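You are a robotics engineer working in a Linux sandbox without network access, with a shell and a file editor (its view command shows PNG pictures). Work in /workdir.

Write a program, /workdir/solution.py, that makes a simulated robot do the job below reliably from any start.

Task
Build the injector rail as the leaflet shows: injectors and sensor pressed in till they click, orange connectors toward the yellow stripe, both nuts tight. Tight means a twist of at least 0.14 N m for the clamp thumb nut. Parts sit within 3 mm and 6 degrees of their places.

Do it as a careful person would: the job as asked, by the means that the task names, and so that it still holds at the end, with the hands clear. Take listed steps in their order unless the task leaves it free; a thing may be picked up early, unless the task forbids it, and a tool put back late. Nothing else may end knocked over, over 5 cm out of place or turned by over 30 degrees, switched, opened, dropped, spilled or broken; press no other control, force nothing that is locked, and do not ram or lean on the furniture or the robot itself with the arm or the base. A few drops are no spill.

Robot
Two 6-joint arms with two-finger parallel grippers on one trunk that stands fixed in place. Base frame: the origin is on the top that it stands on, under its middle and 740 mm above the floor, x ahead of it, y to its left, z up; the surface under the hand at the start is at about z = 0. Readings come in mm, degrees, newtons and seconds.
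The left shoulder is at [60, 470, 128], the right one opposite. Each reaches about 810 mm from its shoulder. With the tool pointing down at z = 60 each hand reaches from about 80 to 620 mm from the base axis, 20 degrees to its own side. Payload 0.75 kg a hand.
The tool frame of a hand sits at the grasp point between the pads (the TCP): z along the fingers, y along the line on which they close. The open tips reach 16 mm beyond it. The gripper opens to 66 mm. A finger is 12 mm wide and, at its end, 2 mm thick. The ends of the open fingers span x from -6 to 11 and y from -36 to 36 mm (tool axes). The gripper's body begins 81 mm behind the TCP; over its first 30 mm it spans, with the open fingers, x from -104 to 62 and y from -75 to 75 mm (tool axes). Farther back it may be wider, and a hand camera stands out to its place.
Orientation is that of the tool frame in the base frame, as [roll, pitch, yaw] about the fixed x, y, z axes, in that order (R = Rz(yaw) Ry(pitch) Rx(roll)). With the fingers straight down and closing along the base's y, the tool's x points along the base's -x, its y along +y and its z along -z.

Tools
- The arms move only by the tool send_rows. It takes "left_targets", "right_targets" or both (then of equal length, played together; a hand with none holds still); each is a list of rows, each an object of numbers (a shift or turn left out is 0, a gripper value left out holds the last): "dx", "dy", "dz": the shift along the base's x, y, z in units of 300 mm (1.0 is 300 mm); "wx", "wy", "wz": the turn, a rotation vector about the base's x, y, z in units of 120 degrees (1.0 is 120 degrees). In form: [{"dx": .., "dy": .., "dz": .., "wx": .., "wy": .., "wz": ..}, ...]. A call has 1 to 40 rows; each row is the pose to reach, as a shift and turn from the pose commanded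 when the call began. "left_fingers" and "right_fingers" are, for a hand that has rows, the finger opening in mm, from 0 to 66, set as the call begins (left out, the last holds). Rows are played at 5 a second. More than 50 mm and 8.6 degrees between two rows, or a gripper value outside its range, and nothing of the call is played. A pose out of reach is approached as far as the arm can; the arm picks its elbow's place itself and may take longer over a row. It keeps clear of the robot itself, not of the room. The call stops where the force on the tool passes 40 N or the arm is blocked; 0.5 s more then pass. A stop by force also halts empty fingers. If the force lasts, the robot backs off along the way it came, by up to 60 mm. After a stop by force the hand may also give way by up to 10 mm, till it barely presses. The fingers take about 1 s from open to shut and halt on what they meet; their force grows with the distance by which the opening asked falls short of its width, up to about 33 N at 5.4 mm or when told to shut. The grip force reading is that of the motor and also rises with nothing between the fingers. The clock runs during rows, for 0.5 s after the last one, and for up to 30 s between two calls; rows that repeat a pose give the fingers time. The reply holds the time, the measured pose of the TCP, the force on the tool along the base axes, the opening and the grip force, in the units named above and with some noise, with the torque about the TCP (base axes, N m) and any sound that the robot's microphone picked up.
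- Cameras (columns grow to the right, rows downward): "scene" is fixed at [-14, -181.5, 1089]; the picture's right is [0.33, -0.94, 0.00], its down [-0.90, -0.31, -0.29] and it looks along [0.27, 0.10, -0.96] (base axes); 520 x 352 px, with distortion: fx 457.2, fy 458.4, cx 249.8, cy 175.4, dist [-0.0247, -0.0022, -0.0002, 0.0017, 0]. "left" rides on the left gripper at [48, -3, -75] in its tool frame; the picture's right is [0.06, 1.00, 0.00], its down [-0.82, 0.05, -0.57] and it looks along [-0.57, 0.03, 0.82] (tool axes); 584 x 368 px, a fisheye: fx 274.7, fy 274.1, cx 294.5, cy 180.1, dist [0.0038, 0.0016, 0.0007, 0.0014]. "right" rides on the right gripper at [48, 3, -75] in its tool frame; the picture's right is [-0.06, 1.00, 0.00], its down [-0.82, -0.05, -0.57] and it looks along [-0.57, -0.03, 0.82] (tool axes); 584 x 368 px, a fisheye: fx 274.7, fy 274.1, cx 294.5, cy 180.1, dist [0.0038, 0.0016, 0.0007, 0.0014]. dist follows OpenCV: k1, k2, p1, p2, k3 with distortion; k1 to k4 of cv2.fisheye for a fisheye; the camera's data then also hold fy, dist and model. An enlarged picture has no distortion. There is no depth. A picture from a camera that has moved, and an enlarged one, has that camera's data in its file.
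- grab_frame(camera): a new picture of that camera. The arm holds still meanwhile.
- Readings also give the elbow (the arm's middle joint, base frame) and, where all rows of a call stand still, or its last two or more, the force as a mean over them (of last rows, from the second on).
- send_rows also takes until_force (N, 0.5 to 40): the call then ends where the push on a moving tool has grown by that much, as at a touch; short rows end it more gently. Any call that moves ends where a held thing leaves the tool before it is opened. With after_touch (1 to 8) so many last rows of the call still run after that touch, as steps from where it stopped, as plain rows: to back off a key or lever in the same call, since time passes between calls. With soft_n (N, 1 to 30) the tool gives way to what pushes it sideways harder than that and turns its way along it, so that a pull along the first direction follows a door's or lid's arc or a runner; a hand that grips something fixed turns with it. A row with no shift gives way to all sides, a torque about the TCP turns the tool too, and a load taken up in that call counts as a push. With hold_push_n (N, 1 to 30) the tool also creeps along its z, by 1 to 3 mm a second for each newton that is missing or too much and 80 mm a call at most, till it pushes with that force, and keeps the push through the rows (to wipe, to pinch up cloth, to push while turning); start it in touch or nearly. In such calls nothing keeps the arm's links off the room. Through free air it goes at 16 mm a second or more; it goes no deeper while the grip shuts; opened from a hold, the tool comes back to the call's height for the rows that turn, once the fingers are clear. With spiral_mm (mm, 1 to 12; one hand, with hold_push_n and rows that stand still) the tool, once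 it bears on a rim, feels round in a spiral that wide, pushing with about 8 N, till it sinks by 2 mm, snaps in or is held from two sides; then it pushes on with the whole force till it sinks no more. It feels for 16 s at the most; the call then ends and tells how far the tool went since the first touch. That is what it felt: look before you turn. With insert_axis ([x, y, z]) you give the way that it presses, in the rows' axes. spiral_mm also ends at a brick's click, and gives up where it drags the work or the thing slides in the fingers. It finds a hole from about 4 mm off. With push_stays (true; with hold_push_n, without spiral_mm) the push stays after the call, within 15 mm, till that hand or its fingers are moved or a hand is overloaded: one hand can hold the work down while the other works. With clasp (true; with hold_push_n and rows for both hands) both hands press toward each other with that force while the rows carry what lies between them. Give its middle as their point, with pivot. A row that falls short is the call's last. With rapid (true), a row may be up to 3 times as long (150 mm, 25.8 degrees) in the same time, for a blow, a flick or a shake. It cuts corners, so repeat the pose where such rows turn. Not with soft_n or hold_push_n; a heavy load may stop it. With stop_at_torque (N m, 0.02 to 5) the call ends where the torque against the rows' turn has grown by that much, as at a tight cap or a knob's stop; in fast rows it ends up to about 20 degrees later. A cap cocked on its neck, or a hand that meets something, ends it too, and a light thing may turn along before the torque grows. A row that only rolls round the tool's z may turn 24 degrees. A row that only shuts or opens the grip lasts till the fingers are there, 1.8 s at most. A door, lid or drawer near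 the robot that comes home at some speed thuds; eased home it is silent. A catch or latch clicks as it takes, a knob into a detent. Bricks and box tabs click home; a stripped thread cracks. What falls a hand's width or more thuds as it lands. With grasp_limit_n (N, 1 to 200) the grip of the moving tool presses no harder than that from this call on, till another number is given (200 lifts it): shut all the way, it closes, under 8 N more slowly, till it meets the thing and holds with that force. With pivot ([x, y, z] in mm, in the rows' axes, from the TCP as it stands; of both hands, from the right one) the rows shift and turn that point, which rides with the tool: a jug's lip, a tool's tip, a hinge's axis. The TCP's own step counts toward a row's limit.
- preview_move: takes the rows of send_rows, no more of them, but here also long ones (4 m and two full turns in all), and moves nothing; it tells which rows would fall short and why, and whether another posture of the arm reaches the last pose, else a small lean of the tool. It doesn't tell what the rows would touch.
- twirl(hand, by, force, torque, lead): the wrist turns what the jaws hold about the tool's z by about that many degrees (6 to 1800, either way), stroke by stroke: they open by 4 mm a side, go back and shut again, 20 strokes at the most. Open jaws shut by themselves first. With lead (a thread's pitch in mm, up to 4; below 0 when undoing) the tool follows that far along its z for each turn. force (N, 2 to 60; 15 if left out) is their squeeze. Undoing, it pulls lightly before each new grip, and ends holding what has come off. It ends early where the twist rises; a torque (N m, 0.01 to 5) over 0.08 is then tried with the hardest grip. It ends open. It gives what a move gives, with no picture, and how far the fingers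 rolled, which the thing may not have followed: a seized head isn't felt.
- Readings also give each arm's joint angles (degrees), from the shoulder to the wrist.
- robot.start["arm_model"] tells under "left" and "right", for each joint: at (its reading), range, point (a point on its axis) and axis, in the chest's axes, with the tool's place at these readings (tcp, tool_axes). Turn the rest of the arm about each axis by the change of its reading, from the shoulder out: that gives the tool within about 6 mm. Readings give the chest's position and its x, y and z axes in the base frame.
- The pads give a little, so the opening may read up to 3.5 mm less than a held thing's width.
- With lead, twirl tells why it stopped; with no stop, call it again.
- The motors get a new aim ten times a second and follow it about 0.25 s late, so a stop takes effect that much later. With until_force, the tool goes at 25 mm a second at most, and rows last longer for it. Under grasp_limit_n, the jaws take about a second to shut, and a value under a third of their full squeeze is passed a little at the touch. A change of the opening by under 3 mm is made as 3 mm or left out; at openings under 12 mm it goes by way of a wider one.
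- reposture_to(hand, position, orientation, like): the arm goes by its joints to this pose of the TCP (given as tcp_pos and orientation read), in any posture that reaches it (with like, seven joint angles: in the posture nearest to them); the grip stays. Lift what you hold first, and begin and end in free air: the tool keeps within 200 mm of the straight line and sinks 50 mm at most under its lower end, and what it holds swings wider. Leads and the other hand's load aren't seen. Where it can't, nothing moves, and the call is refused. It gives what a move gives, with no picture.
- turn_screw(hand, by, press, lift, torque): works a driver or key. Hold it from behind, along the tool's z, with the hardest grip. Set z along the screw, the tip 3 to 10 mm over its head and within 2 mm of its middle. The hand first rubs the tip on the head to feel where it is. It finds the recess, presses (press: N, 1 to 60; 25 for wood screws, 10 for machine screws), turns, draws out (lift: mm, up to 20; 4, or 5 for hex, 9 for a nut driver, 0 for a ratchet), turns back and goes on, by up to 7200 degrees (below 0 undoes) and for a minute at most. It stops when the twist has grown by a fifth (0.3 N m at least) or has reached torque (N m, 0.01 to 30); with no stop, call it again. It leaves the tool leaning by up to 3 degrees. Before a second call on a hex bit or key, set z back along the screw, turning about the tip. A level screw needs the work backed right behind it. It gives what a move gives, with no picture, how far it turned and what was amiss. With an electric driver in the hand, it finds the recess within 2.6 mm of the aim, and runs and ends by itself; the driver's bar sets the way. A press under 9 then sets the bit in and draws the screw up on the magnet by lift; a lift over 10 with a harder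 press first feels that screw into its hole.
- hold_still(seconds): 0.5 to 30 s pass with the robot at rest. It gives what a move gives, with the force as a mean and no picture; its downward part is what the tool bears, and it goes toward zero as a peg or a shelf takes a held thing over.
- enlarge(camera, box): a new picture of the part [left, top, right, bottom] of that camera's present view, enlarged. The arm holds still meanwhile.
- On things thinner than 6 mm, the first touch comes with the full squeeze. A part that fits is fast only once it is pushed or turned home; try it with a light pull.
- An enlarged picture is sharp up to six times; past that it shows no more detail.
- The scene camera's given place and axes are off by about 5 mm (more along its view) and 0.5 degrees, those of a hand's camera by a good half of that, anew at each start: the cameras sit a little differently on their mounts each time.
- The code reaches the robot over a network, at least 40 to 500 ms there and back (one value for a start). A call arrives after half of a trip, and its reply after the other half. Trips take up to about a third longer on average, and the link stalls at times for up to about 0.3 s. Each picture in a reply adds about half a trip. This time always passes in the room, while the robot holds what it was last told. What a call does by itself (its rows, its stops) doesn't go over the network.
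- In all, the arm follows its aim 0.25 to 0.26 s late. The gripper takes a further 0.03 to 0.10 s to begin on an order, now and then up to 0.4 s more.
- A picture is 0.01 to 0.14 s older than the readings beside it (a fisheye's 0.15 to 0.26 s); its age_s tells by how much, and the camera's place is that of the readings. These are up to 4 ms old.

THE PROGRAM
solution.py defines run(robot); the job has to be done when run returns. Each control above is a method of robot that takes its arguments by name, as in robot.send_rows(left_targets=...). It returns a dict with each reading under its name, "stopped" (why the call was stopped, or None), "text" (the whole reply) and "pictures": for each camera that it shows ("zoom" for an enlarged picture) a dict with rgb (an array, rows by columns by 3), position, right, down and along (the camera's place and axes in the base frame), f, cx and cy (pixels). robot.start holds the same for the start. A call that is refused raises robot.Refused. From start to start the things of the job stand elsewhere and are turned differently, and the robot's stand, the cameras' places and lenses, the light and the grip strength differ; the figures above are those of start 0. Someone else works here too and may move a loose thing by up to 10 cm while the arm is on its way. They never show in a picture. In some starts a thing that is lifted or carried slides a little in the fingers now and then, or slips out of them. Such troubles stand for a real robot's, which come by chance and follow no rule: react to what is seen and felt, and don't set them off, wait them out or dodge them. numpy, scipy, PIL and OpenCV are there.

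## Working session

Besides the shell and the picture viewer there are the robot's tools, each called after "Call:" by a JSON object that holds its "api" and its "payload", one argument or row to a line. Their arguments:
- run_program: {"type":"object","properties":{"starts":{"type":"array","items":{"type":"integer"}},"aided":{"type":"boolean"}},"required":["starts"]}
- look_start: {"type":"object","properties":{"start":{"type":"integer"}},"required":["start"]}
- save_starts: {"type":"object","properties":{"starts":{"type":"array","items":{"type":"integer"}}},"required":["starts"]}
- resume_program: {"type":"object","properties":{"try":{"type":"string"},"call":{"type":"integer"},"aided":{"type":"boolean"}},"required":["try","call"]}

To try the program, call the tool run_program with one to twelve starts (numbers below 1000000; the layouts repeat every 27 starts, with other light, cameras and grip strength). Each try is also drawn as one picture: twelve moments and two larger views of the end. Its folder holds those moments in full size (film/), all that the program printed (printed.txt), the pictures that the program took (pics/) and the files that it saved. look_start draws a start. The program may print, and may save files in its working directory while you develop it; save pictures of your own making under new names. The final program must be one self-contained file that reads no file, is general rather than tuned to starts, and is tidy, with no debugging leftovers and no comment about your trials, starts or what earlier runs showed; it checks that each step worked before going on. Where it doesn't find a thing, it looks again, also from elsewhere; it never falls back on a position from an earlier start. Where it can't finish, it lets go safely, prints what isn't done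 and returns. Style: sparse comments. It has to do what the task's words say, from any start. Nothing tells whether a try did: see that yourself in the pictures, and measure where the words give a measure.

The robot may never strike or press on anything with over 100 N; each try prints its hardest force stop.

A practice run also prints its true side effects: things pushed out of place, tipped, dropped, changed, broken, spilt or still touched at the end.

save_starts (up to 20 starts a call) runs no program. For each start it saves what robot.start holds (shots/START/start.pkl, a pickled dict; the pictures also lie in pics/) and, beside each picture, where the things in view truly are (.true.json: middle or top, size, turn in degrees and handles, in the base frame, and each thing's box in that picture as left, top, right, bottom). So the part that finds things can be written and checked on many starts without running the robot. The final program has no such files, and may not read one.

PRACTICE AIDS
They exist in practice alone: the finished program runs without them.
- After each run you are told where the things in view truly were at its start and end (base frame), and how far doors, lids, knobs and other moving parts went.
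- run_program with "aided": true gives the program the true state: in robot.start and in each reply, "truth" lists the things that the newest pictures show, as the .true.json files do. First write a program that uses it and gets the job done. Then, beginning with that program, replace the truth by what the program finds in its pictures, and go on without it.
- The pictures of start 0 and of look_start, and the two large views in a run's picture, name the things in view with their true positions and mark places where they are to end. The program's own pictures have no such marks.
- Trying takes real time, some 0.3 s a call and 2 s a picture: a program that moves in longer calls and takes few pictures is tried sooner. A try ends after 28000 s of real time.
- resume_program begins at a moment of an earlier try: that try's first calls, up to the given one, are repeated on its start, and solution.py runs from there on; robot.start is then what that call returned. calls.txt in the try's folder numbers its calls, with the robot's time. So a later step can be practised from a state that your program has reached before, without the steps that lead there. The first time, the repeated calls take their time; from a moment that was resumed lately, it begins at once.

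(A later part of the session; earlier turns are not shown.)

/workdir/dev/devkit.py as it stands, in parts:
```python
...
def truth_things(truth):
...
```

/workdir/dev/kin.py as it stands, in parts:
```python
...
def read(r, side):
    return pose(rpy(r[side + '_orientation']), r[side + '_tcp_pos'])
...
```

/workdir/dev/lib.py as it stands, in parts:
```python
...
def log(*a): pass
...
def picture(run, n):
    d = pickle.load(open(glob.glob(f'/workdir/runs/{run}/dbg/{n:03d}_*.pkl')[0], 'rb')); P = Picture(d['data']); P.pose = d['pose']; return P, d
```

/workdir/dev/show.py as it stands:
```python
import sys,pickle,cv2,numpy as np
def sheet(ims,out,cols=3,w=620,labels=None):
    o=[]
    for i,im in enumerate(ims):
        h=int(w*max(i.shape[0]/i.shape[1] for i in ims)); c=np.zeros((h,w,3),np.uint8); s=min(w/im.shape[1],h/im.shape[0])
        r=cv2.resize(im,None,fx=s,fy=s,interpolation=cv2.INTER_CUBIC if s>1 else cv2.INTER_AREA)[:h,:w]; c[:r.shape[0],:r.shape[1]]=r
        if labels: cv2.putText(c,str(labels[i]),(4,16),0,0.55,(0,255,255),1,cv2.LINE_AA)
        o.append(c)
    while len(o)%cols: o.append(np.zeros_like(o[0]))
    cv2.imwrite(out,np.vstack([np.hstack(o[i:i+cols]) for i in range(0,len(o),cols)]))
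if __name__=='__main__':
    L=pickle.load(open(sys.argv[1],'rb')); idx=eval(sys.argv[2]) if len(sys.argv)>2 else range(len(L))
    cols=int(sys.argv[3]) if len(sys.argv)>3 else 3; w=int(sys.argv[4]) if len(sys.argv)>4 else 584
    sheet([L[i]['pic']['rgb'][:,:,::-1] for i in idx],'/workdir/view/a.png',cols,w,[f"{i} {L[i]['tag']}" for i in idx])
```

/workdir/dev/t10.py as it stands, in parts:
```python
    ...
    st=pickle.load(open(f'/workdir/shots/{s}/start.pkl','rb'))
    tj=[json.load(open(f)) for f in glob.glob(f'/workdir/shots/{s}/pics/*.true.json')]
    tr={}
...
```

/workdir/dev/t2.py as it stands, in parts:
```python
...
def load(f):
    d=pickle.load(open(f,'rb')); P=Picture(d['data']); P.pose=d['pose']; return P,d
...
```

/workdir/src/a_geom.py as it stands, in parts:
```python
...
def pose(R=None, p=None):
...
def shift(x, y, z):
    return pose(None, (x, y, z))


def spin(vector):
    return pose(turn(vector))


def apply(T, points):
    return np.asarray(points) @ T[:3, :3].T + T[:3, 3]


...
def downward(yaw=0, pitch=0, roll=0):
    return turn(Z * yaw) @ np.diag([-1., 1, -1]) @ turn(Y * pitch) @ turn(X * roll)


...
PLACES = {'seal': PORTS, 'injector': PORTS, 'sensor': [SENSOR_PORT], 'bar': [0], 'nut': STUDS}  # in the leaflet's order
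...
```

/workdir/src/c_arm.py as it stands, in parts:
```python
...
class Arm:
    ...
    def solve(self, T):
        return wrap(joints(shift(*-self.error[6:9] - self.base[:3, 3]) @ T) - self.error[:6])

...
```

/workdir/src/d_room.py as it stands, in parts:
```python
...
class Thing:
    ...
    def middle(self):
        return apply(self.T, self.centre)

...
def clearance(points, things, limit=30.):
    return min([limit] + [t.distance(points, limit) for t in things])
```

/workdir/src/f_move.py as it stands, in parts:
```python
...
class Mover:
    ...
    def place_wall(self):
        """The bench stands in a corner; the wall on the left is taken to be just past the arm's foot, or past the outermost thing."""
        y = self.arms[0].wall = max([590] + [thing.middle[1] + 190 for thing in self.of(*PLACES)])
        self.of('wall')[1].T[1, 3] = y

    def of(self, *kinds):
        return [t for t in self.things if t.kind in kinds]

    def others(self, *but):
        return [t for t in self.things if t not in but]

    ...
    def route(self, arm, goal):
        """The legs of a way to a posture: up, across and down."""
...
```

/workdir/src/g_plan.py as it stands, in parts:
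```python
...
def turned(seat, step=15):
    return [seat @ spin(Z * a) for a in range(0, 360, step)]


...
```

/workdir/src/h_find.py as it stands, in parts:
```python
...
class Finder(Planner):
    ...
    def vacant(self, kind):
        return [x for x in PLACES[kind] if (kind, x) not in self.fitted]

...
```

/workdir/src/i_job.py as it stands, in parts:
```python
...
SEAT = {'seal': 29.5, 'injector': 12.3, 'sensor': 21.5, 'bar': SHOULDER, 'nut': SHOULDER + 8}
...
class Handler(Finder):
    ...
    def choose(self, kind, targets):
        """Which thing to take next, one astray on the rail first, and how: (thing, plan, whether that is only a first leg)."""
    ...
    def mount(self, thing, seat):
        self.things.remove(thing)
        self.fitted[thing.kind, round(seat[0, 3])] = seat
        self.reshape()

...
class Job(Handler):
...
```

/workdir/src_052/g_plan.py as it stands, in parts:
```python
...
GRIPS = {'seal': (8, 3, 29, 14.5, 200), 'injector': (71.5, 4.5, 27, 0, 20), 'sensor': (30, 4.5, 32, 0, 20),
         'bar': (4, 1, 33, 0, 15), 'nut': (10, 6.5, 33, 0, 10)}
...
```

```bash
cd /workdir; sed -n 290,540p src/i_job.py; cat dev/devkit.py dev/x7.py dev/build.sh dev/lib.py dev/t3.py dev/ed.py
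```

```text
    def stand(self, kind):
        """Puts an injector or the sensor loosely into its port."""
        mouth = MOUTH[kind]
        arm, thing, seat = self.fetch(kind, mouth)
        for across, along in PECKS:
            side = (seat @ inv(arm.hold))[:3, 1]
            rail = self.align(arm, shift(*(across * np.cross(side, Z) + along * side - Z)) @ seat, 4, .5)
            left = self.lower(arm, rail, mouth - 6)
            self.state(arm, 'dipped', rail @ seat @ inv(arm.hold), arm.hold[:3, 3]) #dev
            if left < 2:
                break
            arm.line(shift(0, 0, 8) @ arm.tool)
        else:
            raise Trouble('the %s does not enter its port' % kind)
        arm.line(rail @ shift(0, 0, SEAT[kind] + 5 - mouth) @ seat @ inv(arm.hold), 3, learn=0)
        self.state(arm, 'down', rail @ seat @ inv(arm.hold), arm.hold[:3, 3]) #dev
        self.let_go(arm, -25 * arm.tool[:3, 2])
        self.put(thing, shift(0, 0, LOOSE[kind] - mouth) @ seat)
        log('STOOD', tr(arm, thing.kind, thing.middle)) #dev
        return thing

    def press_in(self, kind):
        """Stands an injector or the sensor in its port, turns the connector to the stripe, and presses till it clicks."""
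        thing, keyed = self.standing(kind) or self.stand(kind), kind == 'injector'
        height, width = (65, 22) if keyed else (40, 24)
        spread = (1.2, 1.2, 2, 2, 2, 8 if keyed else .1)
        x = thing.seat[0, 3]
        seat = shift(x, 0, SEAT[kind]) @ spin(Z * 180)
        arm, G = self.overhand(thing, [thing.T] + [self.rail.T @ seat] * keyed, height, width)
        guesses = [shift(0, 0, up) @ thing.seat @ spin(Z * a) for up in (0, 8) for a in (0, -30, 30)[:1 + 2 * keyed]]
        stood, rail = self.examine(arm, thing, guesses, spread, 4, first=not thing.clicked)
        log('   stands', stood[:3, 3], stood[:3, 2], heading(stood[:3, 0])) #dev
        top = apply(stood, Z * height)
        T = rail @ shift(*top - Z * height) @ spin(Z * heading(stood[:3, 0])) @ G
        arm.heard = ''
        arm.line(T, 5)
        arm.settle(T, across=.5)
        arm.grip(0, 200, 5)
        self.state(arm, 'gripped', T) #dev
        if not arm.gripping:
            raise Trouble('missed the ' + kind)
        upright_there = rail @ shift(x, 0, stood[2, 3]) @ spin(Z * heading(stood[:3, 0])) @ G
        if norm(top[:2] - (x, 0)) > 1.5 or stood[2, 3] > seat[2, 3] + 5:
            arm.settle(upright_there, across=.6, tries=4)
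            arm.push(5)
            self.state(arm, 'righted', upright_there) #dev
        if keyed:
            arm.roll(arm.q[5] + arm.solve(rail @ seat @ G)[5] - arm.solve(T)[5], 12)
            self.put(thing, shift(0, 0, 2) @ seat)
            for _ in range(4):
                stood, _ = self.examine(arm, thing, [thing.seat @ spin(Z * a) for a in (0, -20, 20)], spread)
                askew = wrap(heading(stood[:3, 0]) - 180)
                log('   askew %.1f' % askew, tr(arm, thing.kind, thing.middle)) #dev
                if abs(askew) < 1.5:
                    break
                arm.roll(arm.q[5] + askew)
        T = arm.tool
        with suppress(Stopped):
            for force in (8, 14, 20, 25, 29, 33, 37, 41, 45, 49):
                if not thing.clicked and 'snap' not in arm.heard:
                    arm.push(force)
                    self.state(arm, 'push %d' % force, T) #dev
        thing.clicked |= 'snap' in arm.heard
        arm.push(0)
        arm.grip(width, rows=3)
        arm.line(shift(0, 0, 28) @ T)
        stood, _ = self.examine(arm, thing, [seat, shift(0, 0, 8) @ seat], spread, 4)
        log('PRESSED', arm.heard, stood[:3, 3], stood[:3, 2], heading(stood[:3, 0]), tr(arm, thing.kind, thing.middle), tr(arm, 'rail', thing.middle)) #dev
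        if not thing.clicked:
            raise Trouble('the %s did not click' % kind)
        if keyed and abs(wrap(heading(stood[:3, 0]) - 180)) > 4:
            raise Trouble('the connector does not face the stripe')
        self.mount(thing, seat)

    def set_bar(self):
        arm, thing, seat = self.fetch('bar', STUD_TOP, 180)
        for across, along in PECKS:
            # The bar hides the rail below it, so the rail is sighted from either side.
            self.bring(arm, shift(0, 32, 14) @ seat)
            fit = self.sight_rail(arm, seat[:3, 3], size=400)
            arm.line(self.rail.T @ shift(0, -32, 14) @ seat @ inv(arm.hold))
            rail = self.sight_rail(arm, seat[:3, 3], guess=fit.T, spread=fit.spread, size=400).T
            T = self.poise(arm, rail, shift(along, across, 0) @ seat, 3)
            arm.line(shift(0, 0, 6) @ T)
            self.check_hold(arm)
            T = self.poise(arm, rail, shift(along, across, 0) @ seat, 3)
            arm.settle(T, arm.hold[:3, 3], .4, 1, .3)
            self.state(arm, 'poised', T, arm.hold[:3, 3]) #dev
            if self.lower(arm, rail, STUD_TOP - 6) < 2:
                break
            arm.line(shift(0, 0, 14) @ arm.tool)
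        else:
            raise Trouble('the bar does not go over the studs')
        arm.line(shift(0, 0, SHOULDER + 2 - (inv(rail) @ arm.tool @ arm.hold)[2, 3]) @ arm.tool, 3, learn=0)
        self.state(arm, 'down', rail @ seat @ inv(arm.hold), arm.hold[:3, 3]) #dev
        self.let_go(arm, 40 * Z)
        self.put(thing, shift(0, 0, SHOULDER - STUD_TOP) @ seat)
        return arm, thing, rail

    def put_bar(self):
        thing = self.standing('bar')
        if thing:
            arm, _ = self.overhand(thing, [thing.T], 25, 33)
            rail = self.sight_rail(arm, thing.seat[:3, 3], size=400).T
        else:
            arm, thing, rail = self.set_bar()
        seat, T = thing.seat, rail @ thing.seat
        picture = arm.look(apply(T, thing.centre), 400)
        fit = Fit(thing.shape, T, picture, [(fingers(arm.opening), arm.tool)], 4, spread_along(rail, (1, 1, 5, .5, 3, .5)), thing.centre)
        self.show(arm, 'set bar', thing.shape, picture, fit, T) #dev
        log('BAR', tr(arm, 'bar', thing.middle)) #dev
        thing.T, thing.seat = fit.T, None
        if fit.score < .5:
            self.lose(thing)
        if fit.score < .5 or abs(difference(fit.T, T, thing.centre)[2]) > 3.5:
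            raise Trouble('the bar does not lie on the shoulders of the studs')
        self.mount(thing, seat)

    def start_nut(self):
        """Sets a nut on its stud and turns it, till a light pull shows that the thread has caught."""
        arm, thing, seat = self.fetch('nut', STUD_TOP)
        arm.grip(0, 200, 3)
        q = arm.solve(self.rail.T @ seat @ inv(arm.hold))
        low, high = self.sweep(arm, q, arm.opening, thing)
        seat = seat @ spin(Z * (q[5] - np.clip(high - 200, low, q[5])))
        for across, along in PECKS:
            rail = self.align(arm, shift(across, along, 0) @ seat, 3, .4)
            tip = arm.hold[:3, 3]
            arm.dip(7, tip)
            self.state(arm, 'dipped', rail @ seat @ inv(arm.hold), tip) #dev
            arm.push(6, tip)
            self.state(arm, 'pushed', rail @ seat @ inv(arm.hold), tip) #dev
            log('      ', tr(arm, 'nut', (rail @ seat)[:3, 3])) #dev
            arm.roll(min(high, arm.q[5] + 200), 8, stop_at_torque=.15)
            self.state(arm, 'turned', rail @ seat @ inv(arm.hold), tip) #dev
            log('      ', tr(arm, 'nut', (rail @ seat)[:3, 3])) #dev
            before = arm.tool[2, 3]
            arm.dip(-4.5, tip)
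            log('   rise %.1f' % (arm.tool[2, 3] - before), arm.force, tr(arm, 'nut', (rail @ seat)[:3, 3]), tr(arm, 'rail', thing.middle)) #dev
            if arm.tool[2, 3] < before + 2.2:
                self.let_go(arm)
                self.put(thing, shift(seat[0, 3], 0, LOOSE['nut']))
                return thing
            arm.line(shift(0, 0, 10) @ arm.tool)
        raise Trouble('the nut does not catch on the stud')

    def screw_on(self):
        """Runs a nut down in strokes of the wrist, each centred on it anew, and tightens it."""
        thing = self.standing('nut') or self.start_nut()
        arm, G = self.overhand(thing, [thing.T], 3.5, 31)
        found, rail = self.examine(arm, thing, [thing.seat], (2, 2, .5, .3, .3, .1), 4, first=True)
        log('  nut at', found[:3, 3]) #dev
        low, high = self.sweep(arm, arm.solve(thing.T @ G), 31, thing)
        place = apply(rail, thing.seat[:3, 3])

        def seen():
            return self.measure(arm, thing, [pose(None, place)], shift(*place - apply(rail, thing.seat[:3, 3])) @ rail, (2, 2, .01, .3, .3, .1), 5)[:3, 3]

        def centre(point):
            arm.settle(pose(downward(heading(arm.tool[:3, 0]) + 180), point + G[:3, 3]), across=.35, along=1, tilt=.7)

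        # Seen from two sides, the nut shows how far the camera is off the wrist's axis.
        arm.roll(min(high, low + 180))
        centre(place)
        before, axes = seen(), arm.tool[:2, :2]
        arm.roll(low)
        friction = np.median([arm.roll(arm.q[5] + 3) and arm.torque[2] for _ in range(5)])
        bias = np.linalg.solve(axes - arm.tool[:2, :2] + .05 * np.eye(2), (before - seen())[:2]).clip(-2.5, 2.5)
        log('  sweep', low, high, 'friction', friction, 'bias', bias) #dev
        turns, twists = 0, []
        while turns < 10 and len(twists) < 5 and not (twists and max(twists) > .25 - .02 * len(twists)):
            place[:2] = seen()[:2] - arm.tool[:2, :2] @ bias
            centre(place)
            self.state(arm, 'centred %.1f' % turns, pose(None, place + G[:3, 3])) #dev
            start = arm.q[5]
            arm.grip(0, 200, 5)
            if not arm.roll(high, 8, stop_at_torque=.1):
                twists += self.tighten(arm, high, friction)
            self.state(arm, 'turned', pose(None, place + G[:3, 3])) #dev
            turns += (arm.q[5] - start) / 360
            sunk = min((arm.q[5] - start) / 360, thing.seat[2, 3] - SEAT['nut'])
            self.put(thing, shift(0, 0, -sunk) @ thing.seat)
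            place[2] -= sunk
            arm.grip(31, rows=3)
            arm.roll(low)
        arm.line(shift(0, 0, 25) @ arm.tool)
        log('NUT', turns, twists, tr(arm, 'nut', thing.middle), tr(arm, 'rail', thing.middle)) #dev
        if max(twists + [0]) < .17:
            raise Trouble('the nut does not come tight')
        self.mount(thing, shift(thing.seat[0, 3], 0, SEAT['nut']))

    def tighten(self, arm, limit, friction):
        """Turns on in small steps till the twist is enough or the fingers slip; gives the twist reached, if it had begun to rise."""
        readings, most = [0], 0
        for _ in range(22):
            if arm.q[5] > limit - 3:
                break
            arm.roll(arm.q[5] + 3)
            readings.append(arm.torque[2] - friction)
            twist = np.mean(readings[-2:])
            most = max(most, twist)
            if twist > .25 or twist < most - .08:
                break
        log('  twist', np.array(readings)) #dev
        return [most] * bool(most > .1)

    def undone(self):
        return [kind for kind in PLACES for _ in self.vacant(kind)]

    def advance(self):
        """Looks the rail over and does the first step of the leaflet that is still open."""
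        if not self.surveyed:
            return self.get_bearings()
        if self.fitted or self.last_seen or self.shaken:
            arm = self.find_rail()
            self.review(arm)
            if not self.vacant('seal'):
                self.check_seals(arm)
        kind = self.undone()[0]
        log('=====', kind, len(self.vacant(kind))) #dev
        {'seal': self.put_seal, 'bar': self.put_bar, 'nut': self.screw_on}.get(kind, partial(self.press_in, kind))()

    def work(self):
        """Goes on till all is fitted, looking again after each mishap; gives up when they keep coming."""
        mishaps = 0
        while self.undone():
            try:
                if self.shaken:
                    self.recover()
                self.advance()
                self.shaken = 0
                save(self) #dev
            except (Trouble, np.linalg.LinAlgError, self.robot.Refused) as trouble:
                log('TROUBLE', repr(trouble)) #dev
                if max(a.reply['time_s'] for a in self.arms) > TIME_CAP: raise RuntimeError('time cap') #dev
                self.shaken, mishaps = self.shaken + 1, mishaps + 1
                if self.shaken > 8 or mishaps > 40:
                    raise

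    def withdraw(self):
        for move in [self.recover] + [partial(self.park, arm) for arm in sorted(self.arms, key=lambda arm: arm.parked)]:
            with suppress(Trouble, self.robot.Refused):
                move()


# ---- development aids
import pickle as _pk, os as _os, time as _time
np.set_printoptions(precision=2, suppress=True, linewidth=200)
TIME_CAP = 2300
_F = open('out.txt', 'w', buffering=1); _N = [0]; _os.makedirs('dbg', exist_ok=True)
def log(*a): print(*a, file=_F)
def dump(tag, picture, items=(), screens=()):
    im = np.ascontiguousarray(picture.rgb[:, :, ::-1]); eye = inv(picture.pose)
    for (shape, T), col in zip(items, [(0, 255, 255), (255, 255, 0), (255, 0, 255), (0, 255, 0)] * 9):
        for x, y in outline(shape, eye @ T, picture, [(s, eye @ S) for s, S in screens])[1]:
            cv2.circle(im, (int(x * 16), int(y * 16)), 10, col, -1, cv2.LINE_AA, 4)
    _N[0] += 1; name = f'dbg/{_N[0]:03d}_{tag.replace(" ", "_")}'
    cv2.imwrite(name + '.jpg', im, [1, 92])
    _pk.dump(dict(data=picture.data, pose=picture.pose, items=[T for _, T in items], screens=screens and [S for _, S in screens]), open(name + '.pkl', 'wb'))
    return _N[0]
def truth_things(truth):
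    out = []
    for t in truth:
        c, yaw, n = np.array(t['centre']), t['yaw'], t['name']; flat = pose(turn(Z * yaw), c * [1, 1, 0])
        if n == 'injector rail body': out.append(Thing('rail', flat @ shift(-12.5, 0, 0)))
        elif n == 'injector seal': out.append(Thing('seal', flat))
        elif n == 'clamp bar': out.append(Thing('bar', flat))
        elif n == 'clamp thumb nut': out.append(Thing('nut', flat))
        elif n == 'injector block': out.append(Thing('long block', flat))
        elif n == 'sensor block': out.append(Thing('square block', flat))
        elif n == 'leaflet': out.append(Thing('leaflet', flat @ shift(0, -96.5, 0)))
        elif n == 'gas injector': out.append(Thing('injector', flat @ shift(0, 0, 11) @ spin(-Z * 90) @ spin(Y * 90) @ spin(-Z * 10) @ shift(0, -7, -39)))
        elif n == 'pressure sensor': out.append(Thing('sensor', flat @ shift(0, 0, 10.4) @ spin(Y * 90) @ shift(0, 0, -23)))
    return out
NAMES = {'seal': 'injector seal', 'injector': 'gas injector', 'sensor': 'pressure sensor', 'bar': 'clamp bar', 'nut': 'clamp thumb nut', 'rail': 'injector rail body'}
def tr(arm, kind, p):
    if 'truth' not in arm.robot.start: return ''
    c = [t for t in arm.robot.grab_frame(camera=arm.side).get('truth', []) if t['name'] == NAMES[kind]]
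    if not c: return None
    t = min(c, key=lambda t: norm(np.array(t['centre'][:2]) - p[:2])); return t['centre'], t['yaw'], t.get('tilt')
def says(arm): return ' | '.join(l for l in arm.reply['text'].split('\n') if not l.startswith(('left', 'right', 'chest', 'time_s')))
def save(J, name=None):
    name = name or 'step%02d' % len(J.fitted)
    _pk.dump((J.cal.x, J.cal.P, J.fitted, [(t.kind, t.T, t.seat) for t in J.things], [(a.aim, a.lag, a.parked, a.hold, a.held and J.things.index(a.held), a.taken_at) for a in J.arms]), open(name + '.pkl', 'wb'))
    log('SAVED', name, max(a.reply['time_s'] for a in J.arms), 'cpu %.0f' % _time.process_time())
def restore(J, path):
    x, P, J.fitted, things, arms = _pk.load(open(path, 'rb')); J.things = []
    for k, T, seat in things:
        t = Thing(k, T); J.things.append(t); t.seat = seat
    J.rail = J.of('rail')[0]; J.cal = Calibration(J.arms, J.rail); J.cal.x, J.cal.P = x, P; J.cal.publish(); J.reshape(); J.surveyed = True
    if not J.of('wall'): J.things += [Thing('wall', shift(780, 0, 0)), Thing('wall', spin(Z * 90))]; J.place_wall()
    J.arms[0].wall = J.of('wall')[1].T[1, 3]
    for a, (aim, lag, parked, hold, held, at) in zip(J.arms, arms): a.aim, a.lag, a.parked, a.hold, a.held, a.doubt, a.taken_at = aim, lag, parked, hold, held and J.things[held], 0, at
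    return J
def resumed(robot, path):
    s = dict(robot.hold_still(seconds=.5)); s['pictures'] = {}
    for c in ('left', 'right'):
        r = robot.grab_frame(camera=c); s['pictures'][c] = r['pictures'][c]
    if 'truth' in r: s['truth'] = r['truth']
    robot.start = s
    return restore(Job(robot), path)
def go_through(J):
    try:
        J.work(); log('DONE')
    except Exception:
        import traceback; log(traceback.format_exc())
    J.withdraw()
def run(robot):
    go_through(Job(robot))
#!/bin/bash
# build.sh EXPERIMENT : sources + aids + experiment -> solution.py
cd /workdir; cat src/[a-z]_*.py dev/devkit.py $1 > solution.py; python3 -m py_compile solution.py
import glob, pickle, json, os, sys
exec(compile(''.join(open(f).read() for f in sorted(glob.glob('/workdir/src/[a-z]_*.py'))), 'src', 'exec'))
np.set_printoptions(precision=2, suppress=True, linewidth=200)
def log(*a): pass
def dump(*a): return 0
from show import sheet
def survey(path):
    d = pickle.load(open(path, 'rb')); ps = []
    for p in d['pictures']:
        P = Picture(p['data']); P.pose = p['pose']; P.tag = p['tag']; ps.append(P)
    truth = []
    for t in [t for ts in d['truth'] for t in ts]:
        if not any(u['name'] == t['name'] and norm(np.subtract(u['centre'], t['centre'])) < 5 for u in truth): truth.append(t)
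    return ps, truth, d['rail']
def crop(P, p, size, out=240):
    c = apply(inv(P.pose), p); u = P.project(c)[0]; h = size / 2 * P.f / norm(c)
    M = np.array([[out / 2 / h, 0, out / 2 - u[0] * out / 2 / h], [0, out / 2 / h, out / 2 - u[1] * out / 2 / h]])
    return cv2.warpAffine(P.rgb[:, :, ::-1], M, (out, out), flags=cv2.INTER_CUBIC)
import types, time
def job(run, step=None):
    run = sorted(glob.glob(f'/workdir/runs/{run}'))[-1]; s = int(run.split('start')[1].split('_')[0]) % 27
    J = Job(types.SimpleNamespace(start=pickle.load(open(f'/workdir/shots/{s}/start.pkl', 'rb'))))
    path = sorted(glob.glob(run + '/step*.pkl'))[-1] if step is None else run + '/step%02d.pkl' % step
    x, P, J.fitted, things, arms = pickle.load(open(path, 'rb')); J.things = J.of('wall')
    for k, T, seat in things:
        if k == 'wall': continue
        t = Thing(k, T); J.things.append(t); t.seat = seat
    J.rail = J.of('rail')[0]; J.cal = Calibration(J.arms, J.rail); J.cal.x, J.cal.P = x, P; J.cal.publish(); J.reshape(); J.surveyed = True; J.place_wall()
    return J
def picture(run, n):
    d = pickle.load(open(glob.glob(f'/workdir/runs/{run}/dbg/{n:03d}_*.pkl')[0], 'rb')); P = Picture(d['data']); P.pose = d['pose']; return P, d
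from lib import *
for run,kind,h,step in (('052_start4','injector',40.5,15),('052_start8','injector',40.5,15),('052_start26','injector',40.5,15),('052_start16','bar',90,180)):
    J=job(run); thing=J.of(kind)[0]; x=J.vacant(kind)[0]
    print('==',run,'rail',J.rail.T[:3,3],heading(J.rail.T[:3,0]),'x',x,'thing',thing.middle,thing.T[:3,2],list(J.fitted))
    targets=J.rail.T@np.array(turned(shift(x,0,h),step)); op=GRIPS[kind][2]
    for arm in J.arms:
        pk=[(J.strain(arm,thing.T@G),J.crowding(thing.T@G,op,thing)) for G,c in grasps(kind,thing.T)]
        print(arm.side,'pick reach',sum(a<np.inf for a,b in pk),'free',sum(a+b<np.inf for a,b in pk),'of',len(pk))
        ok=[];n=0
        for G,c in grasps(kind,thing.T)[::1]:
            st=J.strain(arm,targets@G,True)
            for k in np.flatnonzero(st<np.inf):
                n+=1; cr=J.crowding(targets[k]@G,op-3,thing)
                if cr<np.inf: ok.append((st[k]+cr+c,between(G[:3,2],-Z),heading((inv(J.rail.T)@targets[k]@G)[:3,2])))
        print('   place reach',n,'free',len(ok),np.array(sorted(ok)[:3]).tolist() and np.array(sorted(ok)[:3]).round(1).tolist())
    print('  spots',J.free_spots(thing,targets[0,:3,3]))
def sub(path, a, b, n=1):
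    path = '/workdir/src/' + path
    s = open(path).read(); assert s.count(a) == n, (path, a, s.count(a)); open(path, 'w').write(s.replace(a, b))
def between_marks(path, a, b, new):
    path = '/workdir/src/' + path
    s = open(path).read(); assert s.count(a) == 1, (a, s.count(a)); i = s.index(a); j = s.index(b, i + 1) if b else len(s)
    open(path, 'w').write(s[:i] + new + s[j:])
```

```bash
cd /workdir; ls dev runs | tr '\n' ' '; echo; cat dev/s.py; ls shots/0 shots/0/pics; python3 - <<'E'
import json
d=json.load(open('/workdir/shots/0/pics/000_scene.true.json'))
print(json.dumps(d)[:2500])
E
```

```text
dev: __pycache__ build.sh c1.py d1.py devkit.py ed.py ex.py fingpics.pkl fits.pkl h1.py kin.py lay.py lib.py m1.py p.sh raw.py s.py seals.py sh.py shape.py sheet.py show.py t1.py t10.py t11.py t12.py t13.py t14.py t15.py t2.py t3.py t4.py t5.py t6.py t7.py t8.py t9.py top.py top2.py vis.py x0.py x1.py x10.py x11.py x2.py x3.py x4.py x5.py x6.py x7.py x8.py x9.py zs.py  runs: 002_start1 004_start4 005_start4 006_start4 007_start4 008_start15 008_start24 008_start4 009_start15 010_start15 011_start15 012_start15 013_start15 014_start15 015_start15 016_start15 017_start15 018_start15 019_start15 020_start15 021_start15 022_start15 022_start3 023_start15 024_start15 025_start15 025_start4 026_start15 026_start4 027_start15 028_start15 029_start15 030_start15 031_start15 032_start15 033_start15 034_start15 035_start15 036_start15 037_start15 038_start15 039_start16 039_start26 039_start4 040_start15 041_start15 042_start15 043_start15 044_start15 045_start15 046_start15 047_start15 048_start0 048_start1 048_start2 048_start3 049_start15 050_start15 051_start0 051_start1 051_start2 051_start3 051_start4 051_start5 051_start6 051_start7 052_start1 052_start10 052_start11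 052_start12 052_start13 052_start16 052_start2 052_start26 052_start3 052_start4 052_start8 052_start9 053_start12 054_start12 055_start13 056_start0 056_start20 056_start5 056_start7 
#!/usr/bin/env python3
# summary of the last N runs
import sys, glob, re, os
runs = sorted(glob.glob('/workdir/runs/*'))
n = int(sys.argv[1]) if len(sys.argv) > 1 else 1
for r in runs[-n:]:
    p = r + '/out.txt'
    if not os.path.exists(p): print(r, 'no out'); continue
    L = open(p).read().split('\n'); step = ''
    print('#####', os.path.basename(r), [l for l in L if l.startswith('SAVED')][-1:], 'DONE' if 'DONE' in L else 'NOT DONE', 'relays', sum(' relay ' in l for l in L))
    for i, l in enumerate(L):
        if l.startswith('====='): step = l[6:]
        if re.search('TROUBLE|STOP(?! .*torque)|GONE|RAIL MOVED|Error|^NUT|replan', l): print('  ', i + 1, step, '|', l.strip()[:200])
shots/0:
pics
start.pkl

shots/0/pics:
000_left.json
000_left.png
000_left.true.json
000_right.json
000_right.png
000_right.true.json
000_scene.json
000_scene.png
000_scene.true.json
{"time_s": 0.0, "things": [{"name": "injector rail body", "centre": [257.0, -194.0, 45.0], "size": [301.0, 80.0, 90.0], "yaw": 92.0, "tilt": 0, "foot_top_z": [0.0, 90.0], "box": [230, 172, 357, 237]}, {"name": "injector seal", "centre": [207.0, 30.0, 6.0], "size": [18.0, 18.0, 11.0], "yaw": -76.0, "tilt": 0, "foot_top_z": [0.0, 11.0], "box": [196, 191, 203, 198]}, {"name": "injector seal", "centre": [339.0, -23.0, 6.0], "size": [18.0, 18.0, 11.0], "yaw": -82.0, "tilt": 0, "foot_top_z": [0.0, 11.0], "box": [235, 148, 242, 157]}, {"name": "injector seal", "centre": [405.0, 183.0, 6.0], "size": [18.0, 18.0, 11.0], "yaw": 69.0, "tilt": 0, "foot_top_z": [0.0, 11.0], "box": [167, 101, 175, 109]}, {"name": "injector seal", "centre":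 [408.0, 8.0, 6.0], "size": [18.0, 18.0, 11.0], "yaw": 157.0, "tilt": 0, "foot_top_z": [0.0, 11.0], "box": [232, 120, 240, 129]}, {"name": "clamp bar", "centre": [84.0, -213.0, 4.0], "size": [212.0, 22.0, 8.0], "yaw": -101.0, "tilt": 0, "foot_top_z": [0.0, 8.0], "box": [237, 249, 322, 305]}, {"name": "gas injector", "centre": [350.0, 335.0, 10.0], "size": [22.0, 36.0, 78.0], "yaw": 118.0, "tilt": 90, "foot_top_z": [-4.0, 23.0], "box": [101, 96, 116, 120]}, {"name": "gas injector", "centre": [433.0, 104.0, 10.0], "size": [22.0, 36.0, 78.0], "yaw": -169.0, "tilt": 90, "foot_top_z": [-4.0, 23.0], "box": [189, 96, 211, 111]}, {"name": "gas injector", "centre": [191.0, 107.0, 10.0], "size": [22.0, 36.0, 78.0], "yaw": 22.0, "tilt": 90, "foot_top_z": [-4.0, 23.0], "box": [151, 182, 184, 197]}, {"name": "gas injector", "centre": [394.0, -219.0, 10.0], "size": [22.0, 36.0, 78.0], "yaw": -1.0, "tilt": 90, "foot_top_z": [-4.0, 23.0], "box": [304, 149, 335, 165]}, {"name": "clamp thumb nut", "centre": [278.0, -454.0, 8.0], "size": [22.0, 22.0, 16.0], "yaw": 25.0, "tilt": 0, "foot_top_z": [0.0, 16.0], "box": [397, 226, 408, 236]}, {"name": "clamp thumb nut", "centre": [305.0, -559.0, 8.0], "size": [22.0, 22.0, 16.0], "yaw": -45.0, "tilt": 0, "foot_top_z": [0.0, 16.0]}, {"name": "pressure sensor", "centre": [413.0, -363.0, 11.0], "size": [21.0, 21.0, 46.0], "yaw": -56.0, "tilt": 90, "foot_top_z": [0.0, 21.0], "box": [370, 162, 389, 172]}, {"name": "injector block", "centre": [315.0, 150.0, 16.0], "size": [200.0, 70.0, 32.0], "yaw": -90.0, "tilt": 0, "foot_top_z": [0.0, 32.0], "box": [126, 112, 213, 165]}, {"name": "leaflet", "centre": [595.0, -192.0, 133.0], "size": [420.0, 193.0, 265.0], "yaw": -78.0, "tilt": 0, "foot_top_z": [0.0, 265.0], "box": [
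```

```bash
cd /workdir/dev; for f in lay.py t4.py t5.py t13.py t14.py t15.py; do echo "## $f"; head -c 1500 $f; echo; done; grep -l "choose\|relay" *.py
```

```text
## lay.py
import json,glob
for s in range(27):
    T={}
    for f in glob.glob(f'shots/{s}/pics/*.true.json'):
        for t in json.load(open(f))['things']:
            T[(t['name'],tuple(t['centre']))]=t
    out=[]
    short={'injector rail body':'RAIL','injector seal':'s','clamp bar':'BAR','gas injector':'I','clamp thumb nut':'n','pressure sensor':'P','injector block':'IB','leaflet':'L','sensor block':'SB'}
    for k,t in sorted(T.items()):
        n=short.get(t['name'],t['name'])
        c=t['centre']
        out.append(f"{n}({c[0]:.0f},{c[1]:.0f}"+(f",y{t['yaw']:.0f}" if n in('RAIL','BAR','I','P','L','IB') else '')+(f",t{t['tilt']}" if t['tilt'] not in (0,90) or (n in 'IP' and t['tilt']!=90) or (n in 'sn' and t['tilt']!=0) else '')+")")
    print(s,' '.join(out))

## t4.py
from lib import *
import types
st=pickle.load(open('/workdir/shots/4/start.pkl','rb')); J=Job(types.SimpleNamespace(start=st))
for n in (3,4,5,6,7,8):
    d=pickle.load(open(glob.glob(f'/workdir/runs/051_start4/dbg/{n:03d}*.pkl')[0],'rb')); P=Picture(d['data']); P.pose=d['pose']
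    out=[]
    for dx in (0,-40,40):
        T=d['items'][0]@shift(dx,0,0)
        for reach in (16,2.5):
            f=Fit(SHAPES['rail'],T,P,[(fingers(66),d['screens'][0])],reach,(15,15,15,4,4,4),slack=.5); T=f.T
        out.append((round(f.score,2),T[:3,3]))
    print(n,out)

## t5.py
from lib import *
S = [x for f in glob.glob('/workdir/runs/056_*/samples.pkl') for x in pickle.load(open(f, 'rb'))]
S = [(T, q, 'body' in t) for T, q, t in S if 'every row' in t or "row 7 (row 7: the arm would meet" in t]
T = np.array([s[0] for s in S]); bad = np.array([s[2] for s in S])
J = Job(types.SimpleNamespace(start=pickle.load(open(f'/workdir/shots/0/start.pkl', 'rb')))); arm = J.arms[1]
hand = J.hull @ T[..., :3, :3].swapaxes(-1, -2) + T[..., None, :3, 3] - arm.base[:3, 3] * (1, 1, 0)
foot = np.hypot((np.hypot(hand[..., 0], hand[..., 1]) - 104).clip(0), (hand[..., 2] - 72).clip(0)).min(-1)
print(len(J.hull))
for a in range(0, 30, 2): m = (foot >= a) & (foot < a + 2); print(a, m.sum(), bad[m].mean().round(2))

## t13.py
import pickle,sys,numpy as np,cv2
exec(open('/workdir/src/a_geom.py').read()+open('/workdir/src/b_vision.py').read()+open('/workdir/src/c_arm.py').read())
rec=pickle.load(open(f'/workdir/runs/{sys.argv[1]}/rec.pkl','rb'))
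A=[];Q=[];E=[]
for tag,s,aim,q,F,M,mF,st in rec:
    T=skeleton(q)[2]; J=np.array([difference(skeleton(q+.01*e)[2],T)*100 for e in np.eye(6)]); J[:,:3]*=57.3/1000
    l0=(LAG+SAG*levers(q)).mean(0); A.append(aim-l0);Q.append(q);E.append(q-J@np.r_[F,M]/STIFFNESS)
A,Q,E=map(np.array,(A,Q,E)); n=len(A); im=np.full((6*200,1400,3),255,'u1')
for j in range(6):
    for y in (-1,-.5,0,.5,1): cv2.line(im,(0,int(j*200+100-y*90)),(1400,int(j*200+100-y*90)),(220,220,220) if abs(y)<1 else (0,0,0))
    for D,c in ((A,(255,0,0)),(E,(0,160,0)),(Q,(0,0,255))):
        cv2.polylines(im,[np.c_[np.arange(n)*1400/n,j*200+100-(D[:,j]-Q[0,j])*90].astype('i4')],False,c,1,cv2.LINE_AA)
cv2.imwrite('/workdir/view/a.png',im)

## t14.py
import pickle,sys,glob,numpy as np,cv2
exec(open('/workdir/src/a_geom.py').read()+open('/workdir/src/b_vision.py').read()+open('/workdir/src/c_arm.py').read())
np.set_printoptions(precision=2,suppress=True,linewidth=200)
for i in (82,83,85,87,89,91,93):
    d=pickle.load(open(glob.glob(f'/workdir/runs/027_start15/dbg/{i:03d}*.pkl')[0],'rb')); H=inv(d['screens'][0])@d['items'][0]; print(i,H[:3,3],H[:3,2],apply(H,(0,0,71.5)),d['data'].get('age_s'))
for n in (0,5,15):
    s=pickle.load(open(f'/workdir/shots/{n}/start.pkl','rb'))
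    for side in ('left','right'):
        r,p,y=s[side+'_orientation']; T=pose(turn(Z*y)@turn(Y*p)@turn(X*r),s[side+'_tcp_pos']); print(n,side,difference(inv(T)@Picture(s['pictures'][side]).given,MOUNTS[side]))

## t15.py
import pickle,sys,glob,numpy as np,cv2
sys.path.insert(0,'/workdir/dev'); from show import sheet
exec(open('/workdir/src/a_geom.py').read()+open('/workdir/src/b_vision.py').read()+open('/workdir/src/c_arm.py').read())
ims=[]
for i,o in ((68,7.6),(88,7.6),(107,7.6),(15,26),(75,22),(4,15.2)):
    d=pickle.load(open(glob.glob(f'/workdir/runs/027_start15/dbg/{i:03d}*.pkl')[0],'rb')); p=Picture(d['data']); p.pose=d['pose']
    im=np.ascontiguousarray((255*(p.rgb[:,:,::-1]/255.)**.6).astype('u1')); h,w=im.shape[:2]
    u=np.stack(np.meshgrid(np.arange(0,w,8),np.arange(0,h,8)),-1).reshape(-1,2); r=np.c_[(u-(d['data']['cx'],d['data']['cy']))/p.f,np.ones(len(u))]*400
    C=inv(d['screens'][0])@p.pose
    m=hidden(apply(C,r),C[:3,3],fingers(o),.4)
    for x,y in u[m]: cv2.circle(im,(int(x),int(y)),1,(0,255,255),-1)
    ims.append(im)
sheet(ims,'/workdir/view/a.png',3,500,list('abcdef'))

s.py
```

```bash
cd /workdir/dev; cat > t20.py <<'E'
from lib import *
import sys
src=open('devkit.py').read(); exec(src[src.index('def truth_things'):src.index('NAMES =')])
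def layout(s):
    T={}
    for f in glob.glob(f'/workdir/shots/{s}/pics/*.true.json'):
        for t in json.load(open(f))['things']: T[(t['name'],tuple(t['centre']))]=t
    return truth_things(T.values())
def simulate(s, seed):
    rng=np.random.default_rng(seed*100+s)
    J=Job(types.SimpleNamespace(start=pickle.load(open(f'/workdir/shots/{s}/start.pkl','rb'))))
    J.things+=layout(s); J.rail=J.of('rail')[0]; J.place_wall(); out=[]
    if seed:
        for t in J.of(*PLACES):
            if rng.random()<.4:
                for _ in range(30):
                    a=rng.uniform(0,6.3); old=t.T; t.T=shift(*rng.uniform(60,100)*np.array([np.cos(a),np.sin(a),0]))@old
                    if clearance(apply(t.T,t.cloud),J.others(t),30)>8 and min(norm(t.middle[:2]-a.base[:2,3]) for a in J.arms)<600: break
                    t.T=old
    for kind,h,step in (('seal',34,15),('injector',40.5,15),('sensor',34,15),('bar',90,180),('nut',90,15)):
        while J.of(kind) and J.vacant(kind):
            x=J.vacant(kind)[0]; t0=time.process_time(); targets=J.rail.T@np.array(turned(shift(x,0,h),step)); tag=kind[0].upper() if kind!='seal' else 's'
            before=[t.middle for t in J.of(kind)]
            try:
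                for n in range(4):
                    thing,(cost,arm,G,target),relay=J.choose(kind,targets)
                    tag+='%s%.0f'%(arm.side[0],cost)
                    try:
                        arm.opening=GRIPS[kind][2]; arm.q=arm.solve(pose(downward(),(270,470*arm.sign,260)))
                        J.route(arm,arm.solve(shift(0,0,25)@thing.T@G)); arm.q=arm.solve(shift(0,0,25)@thing.T@G)
                        arm.held,arm.hold=thing,inv(G); arm.opening=15; J.route(arm,arm.solve(shift(0,0,20)@target@G))
                    except Trouble as e: tag+='!ROUTE'
                    arm.held=None
                    thing.T=target
                    if not relay: break
                else: tag+='!LOOP'
                J.mount(thing,shift(x,0,SEAT[kind])@spin(Z*180))
            except Trouble as e:
                tag+='!FAIL%s'%np.array(before).round().tolist(); J.last_seen={}
            dt=time.process_time()-t0
            out.append(tag+('(%.0fs)'%dt if dt>8 else ''))
    print(s,seed,' '.join(out),flush=True)
for s in eval(sys.argv[1]): simulate(s,int(sys.argv[2]))
E
(timeout 550 python3 t20.py "range(0,27,2)" 0 > /tmp/a.txt 2>&1 &) ; timeout 550 python3 t20.py "range(1,27,2)" 0 > /tmp/b.txt 2>&1; sleep 20; cat /tmp/a.txt /tmp/b.txt
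```

```text
0 0 sr2 sr2 sr5 sl0r2(25s) Ir0 Ir0 Il1 Il0 Sr0 Br0 Nr0 Nr0
2 0 sr2 sr3 sr5 sl0r2(23s) Il1 Ir1 Ir4 Il0r0 Sr0 Br0 Nr0 Nr0
4 0 sl2 sl2 sl2 sl2 Il0 Il0 Il1 Il4l0(12s) Sr2 Br2 Nr0 Nr0l0
6 0 sr2 sr2 sr2 sr2 Ir1 Il5 Il2 Il3 Sr0 Br0 Nr0 Nr0
8 0 sr2 sl2 sl2 sl2 Il0 Il1 Il4 Il4l0 Sr3 Br0 Nr0 Nl0
10 0 sr2 sr2 sr5 sl0r2(20s) Ir0 Ir4 Il0r0 Il2r0 Sr1 Br0 Nr0 Nr0
12 0 sl2 sr2 sr2 sl0r2(18s) Il0 Il2 Il4 Il4l0(12s) Sr0 Br0 Nr0 Nr0
14 0 sr5 sl0r2(15s) sl0r2(18s) sl5 Il1 Ir1 Il2 Il3 Sr3r0(26s) Br0 Nr0 Nr0
16 0 sl2 sr2 sr5 sl7r2 Il0 Il0 Ir1 Il2 Sr1 Br2 Nr0l0 Nr0
18 0 sr3 sr5 sl0r2(26s) sl0r2(23s) Il0 Il0 Il1 Il3 Sr1 Br0 Nr0 Nr0
20 0 sl2 sr2 sr4 sl0r2(24s) Ir2 Il2 Il5 Ir4r0(15s) Sr5r0(18s) Br0 Nl0 Nr0
22 0 sr2 sr2 sr2 sl0r2(15s) Il0 Ir0 Il2 Il2r0 Sr0 Br0 Nr0 Nr0
1 0 sl2 sr2 sr2 sl0r2(27s) Il0 Il1 Il3 Ir2r0(20s) Sr1 Br0 Nr0l0 Nr0
3 0 sl2 sl2 sl2 sl6(16s) Il0 Ir0 Il1 Il4 Sr0 Br2 Nr0l0 Nr0
5 0 sr2 sl5 sl5 sl5 Il0 Il0 Il1 Il1 Sr3r0(15s) Br0 Nr0 Nr0
7 0 sl2 sl2 sl2 sl4 Il1 Il1 Il2 Il2 Sr0 Br2 Nl0 Nr0
9 0 sr2 sr2 sr2 sr2 Il0 Il1 Il3 Il2r0 Sr0 Br0 Nr0 Nr0
11 0 sl2 sr2 sr5 Il1 Il1 Il2 Il2 Sr2 Br0 Nr0 Nr0
13 0 sr2 sr4 sl0r2(22s) sl0r2(28s) Il1 Il1 Ir4 Il2l0(8s) Sr0 Br0 Nr0 Nr0
15 0 sl2 sr2 sl5 sl0r2(25s) Il0 Il1 Ir2 Il4 Sr0 Br0 Nr3l0 Nr0
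17 0 sr2 sr2 sr2 sl0r2(17s) Il4 Il2 Il2 Il2 Sr1 Br0 Nr0 Nr0
19 0 sr2 sr2 sr2 sl0r2(22s) Il0 Il2 Ir2 Ir2 Sr1 Br0 Nr3 Nr0
21 0 sr2 sr2 sl2 sl4 Il1 Il2 Il3 Il4l0(12s) Sl2l0(21s) Br1 Nr0 Nl2l0
```

```bash
cd /workdir/dev; (nohup python3 t20.py "list(range(23,27))+list(range(0,23))" 1 > /tmp/c.txt 2>&1 &); grep -n "TROUBLE\|set injector\|askew\|stands" ../runs/052_start10/out.txt | head -60; grep -n "TROUBLE" ../runs/052_start12/out.txt; cat sh.py
```

```text
210:  #106 set injector 0.67 201 [-0.23  0.3  -1.1   0.04  0.07  0.22] brass 1.0 black 0.7 orange 0.2
211:   stands [-59.72  -0.33  13.21] [-0.  0.  1.] 75.2166258688704
214:  #108 set injector 0.57 143 [-0.24 -0.15  0.28 -0.33 -0.33  1.1 ] brass 0.6 black 0.5 orange 0.6
215:   askew 1.1 ([340.0, -261.0, 55.0], -174.0, 0)
222:  #110 set injector 0.75 211 [ 0.01 -0.45  0.22  0.3  -0.19  1.32] brass 1.0 black 0.6 orange 0.6
253:  #124 set injector 0.74 209 [-0.14  0.02 -1.23  0.08  0.2  -1.81] brass 1.0 black 0.8 orange 0.4
254:   stands [-19.66  -0.31  13.09] [-0.  0.  1.] 103.19085456594036
257:  #126 set injector 0.58 144 [-0.34 -0.4  -0.45 -0.61  0.79 -0.82] brass 0.6 black 0.7 orange 0.5
258:   askew -0.8 ([299.0, -265.0, 55.0], -175.0, 0)
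266:  #128 set injector 0.76 211 [-0.35 -0.36 -0.07 -0.07 -0.03  0.34] brass 1.0 black 0.8 orange 0.6
303:  #143 set injector 0.74 210 [-0.38 -0.07 -0.71  0.33 -0.04 -0.41] brass 1.0 black 0.7 orange 0.6
304:   stands [20.28 -0.25 13.63] [0.   0.01 1.  ] -0.41208547382598265
307:  #145 set injector 0.42 136 [  3.46   0.42  -0.59  -0.17  -0.49 -20.91] brass 0.8 black 0.5 orange 0.1
308:TROUBLE Missing('the injector is not where it was put')
315:TROUBLE Missing('the seal is not where it was put')
319:TROUBLE Trouble('no seal is to be seen')
322:TROUBLE Trouble('no seal is to be seen')
325:TROUBLE Trouble('no seal is to be seen')
328:TROUBLE Trouble('no seal is to be seen')
331:TROUBLE Trouble('no seal is to be seen')
334:TROUBLE Trouble('no seal is to be seen')
337:TROUBLE Trouble('no seal is to be seen')
159:TROUBLE Trouble('the seal does not sit in its port')
200:TROUBLE Stopped('the left arm was stopped: stopped in row 13 (left hand): the held thing left the tool; the commanded pose is now the measured one')
216:TROUBLE Stopped('the left arm was stopped: stopped in row 6 (left hand): the arm was blocked (upper arm on something outside); the commanded pose is now the measured one')
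233:TROUBLE Stopped('the left arm was stopped: stopped in row 6 (left hand): the arm was blocked (upper arm on something outside); the commanded pose is now the measured one')
236:TROUBLE Stopped('the left arm was stopped: stopped in row 6 (left hand): the arm was blocked (upper arm on something outside); the commanded pose is now the measured one')
238:TROUBLE Stopped('the left arm was stopped: stopped in row 4 (left hand): the arm was blocked (upper arm on something outside); the commanded pose is now the measured one')
240:TROUBLE Stopped('the left arm was stopped: stopped in row 5 (left hand): the arm was blocked (upper arm on something outside); the commanded pose is now the measured one')
242:TROUBLE Stopped('the left arm was stopped: stopped in row 5 (left hand): the arm was blocked (upper arm on something outside); the commanded pose is now the measured one')
310:TROUBLE Trouble('the seal does not sit in its port')
318:TROUBLE Trouble('there is no way to carry the seal')
410:TROUBLE Trouble('the seal is not in the fingers')
476:TROUBLE Trouble('the seal is not in the fingers')
590:TROUBLE Trouble('the seal is not in the fingers')
631:TROUBLE Trouble('the seal is not in the fingers')
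739:TROUBLE Missing('the injector is not where it was put')
747:TROUBLE Missing('the seal is not where it was put')
751:TROUBLE Trouble('no seal is to be seen')
754:TROUBLE Trouble('no seal is to be seen')
757:TROUBLE Trouble('no seal is to be seen')
760:TROUBLE Trouble('no seal is to be seen')
import sys,glob,cv2,os
from show import sheet
run=sys.argv[1]; run=sorted(glob.glob('/workdir/runs/*'))[-1] if run=='last' else sorted(glob.glob(f'/workdir/runs/*{run}*'))[-1]
fs=sorted(glob.glob(run+'/dbg/*.jpg')); a=sys.argv[2]
if a[0].isdigit() or a[0] in '[r-':
    idx=list(eval(a)); fs=[f for i in idx for f in fs if int(os.path.basename(f).split('_')[0])==(i if i>0 else len(fs)+1+i)]
else: fs=[f for f in fs if a in os.path.basename(f)]
cols=int(sys.argv[3]) if len(sys.argv)>3 else 4; w=int(sys.argv[4]) if len(sys.argv)>4 else 400
sheet([cv2.imread(f) for f in fs],'/workdir/view/a.png',cols,w,[os.path.basename(f)[:-4] for f in fs]); print(run,len(fs))
```

```bash
cd /workdir/dev; sed -n 728,741p ../runs/052_start12/out.txt; cat > t21.py <<'E'
from lib import *
ims=[];L=[]
for run,n in (('052_start10',145),('052_start10',143),('052_start10',108),('052_start12',307),('052_start1',None),('052_start2',None)):
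    if n is None: n=int(os.path.basename(sorted(glob.glob(f'/workdir/runs/{run}/dbg/*set_injector.pkl'))[1])[:3])
    P,d=picture(run,n)
    image = cv2.GaussianBlur(P.rgb.astype('f4'), (0, 0), .8) + 12
    R, G, B = (image / 100).transpose(2, 0, 1); r,g,b=np.log(image).transpose(2,0,1)
    ims.append(cv2.imread(glob.glob(f'/workdir/runs/{run}/dbg/{n:03d}_*.jpg')[0]))
    for f in (1.5*(R-G),1.5*np.minimum(R-G,2.5*(G-B)), 1.5*np.minimum(r-g,1.2*(g-b))):
        ims.append(cv2.cvtColor((60+f*100).clip(0,255).astype('u1'),cv2.COLOR_GRAY2BGR))
    L+=[f'{run} {n}','old','new','log']
sheet(ims,'/workdir/view/a.png',8,240,L)
E
python3 t21.py
```

```text
  t1781 align [-0.47  0.   -0.81  0.02  0.46  0.5 ] F [ 0.2  2.9 -1.1] open 7.6 17.7 hardest press of base, trunk or arm so far: 115 N | stops so far: 6
  t1785 lower -0.4  F [ 0.  -0.2 -1.7] open 7.8 18.3 hardest press of base, trunk or arm so far: 115 N | stops so far: 6
  t1785 dipped [ 0.41  0.28 -6.38  0.39  0.29  0.73] F [ 0.  -0.2 -1.7] open 7.8 18.3 hardest press of base, trunk or arm so far: 115 N | stops so far: 6
  t1788 down [  0.03   0.25 -23.57   0.18  -0.05  -0.03] F [ 0.9 -0.3 -0.9] open 7.8 18.5 hardest press of base, trunk or arm so far: 115 N | stops so far: 6
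STOOD ([155.0, -74.0, 55.0], 117.0, 0)
  #304 rail 0.65 400 [ 0.32  0.22 -0.05  0.1  -0.46 -0.02] black 0.5 yellow 0.8 lit green 0.4 orange 0.7 red 0.8 brass 0.9 green 0.2
  #305 set injector 0.73 210 [-0.13 -0.82 -0.77 -0.34  0.45 -2.67] brass 0.9 black 0.8 orange 0.4
   stands [-19.12  -0.71  13.61] [-0.01  0.01  1.  ] 27.330347019803984
  t1840 gripped [-0.26  0.97  0.47  0.7  -1.25 -0.26] F [0.6 2.9 0.9] open 7.6 33.5 hardest press of base, trunk or arm so far: 115 N | stops so far: 6
  #306 rail 0.70 479 [-0.1   0.85  0.14 -0.02  0.26 -0.06] black 0.6 yellow 1.0 lit green 0.4 orange 0.6 red 0.9 brass 0.9 green 0.3
  #307 set injector 0.45 133 [ -0.45   2.39  -1.28   0.77  -1.38 -21.28] brass 0.7 black 0.8 orange 0.0
TROUBLE Missing('the injector is not where it was put')
  #308 whole rail 0.72 378 [-0.31  0.73 -0.46 -0.62 -0.16  0.03] black 0.4 yellow 1.0 lit green 0.4 orange 0.8 red 0.8 brass 1.0 lit 1.0 green 0.4
  #309 set seal 0.06 53 [ 0.04 -0.05 -0.    0.    0.    0.  ] green 0.0 lit green 0.1
```

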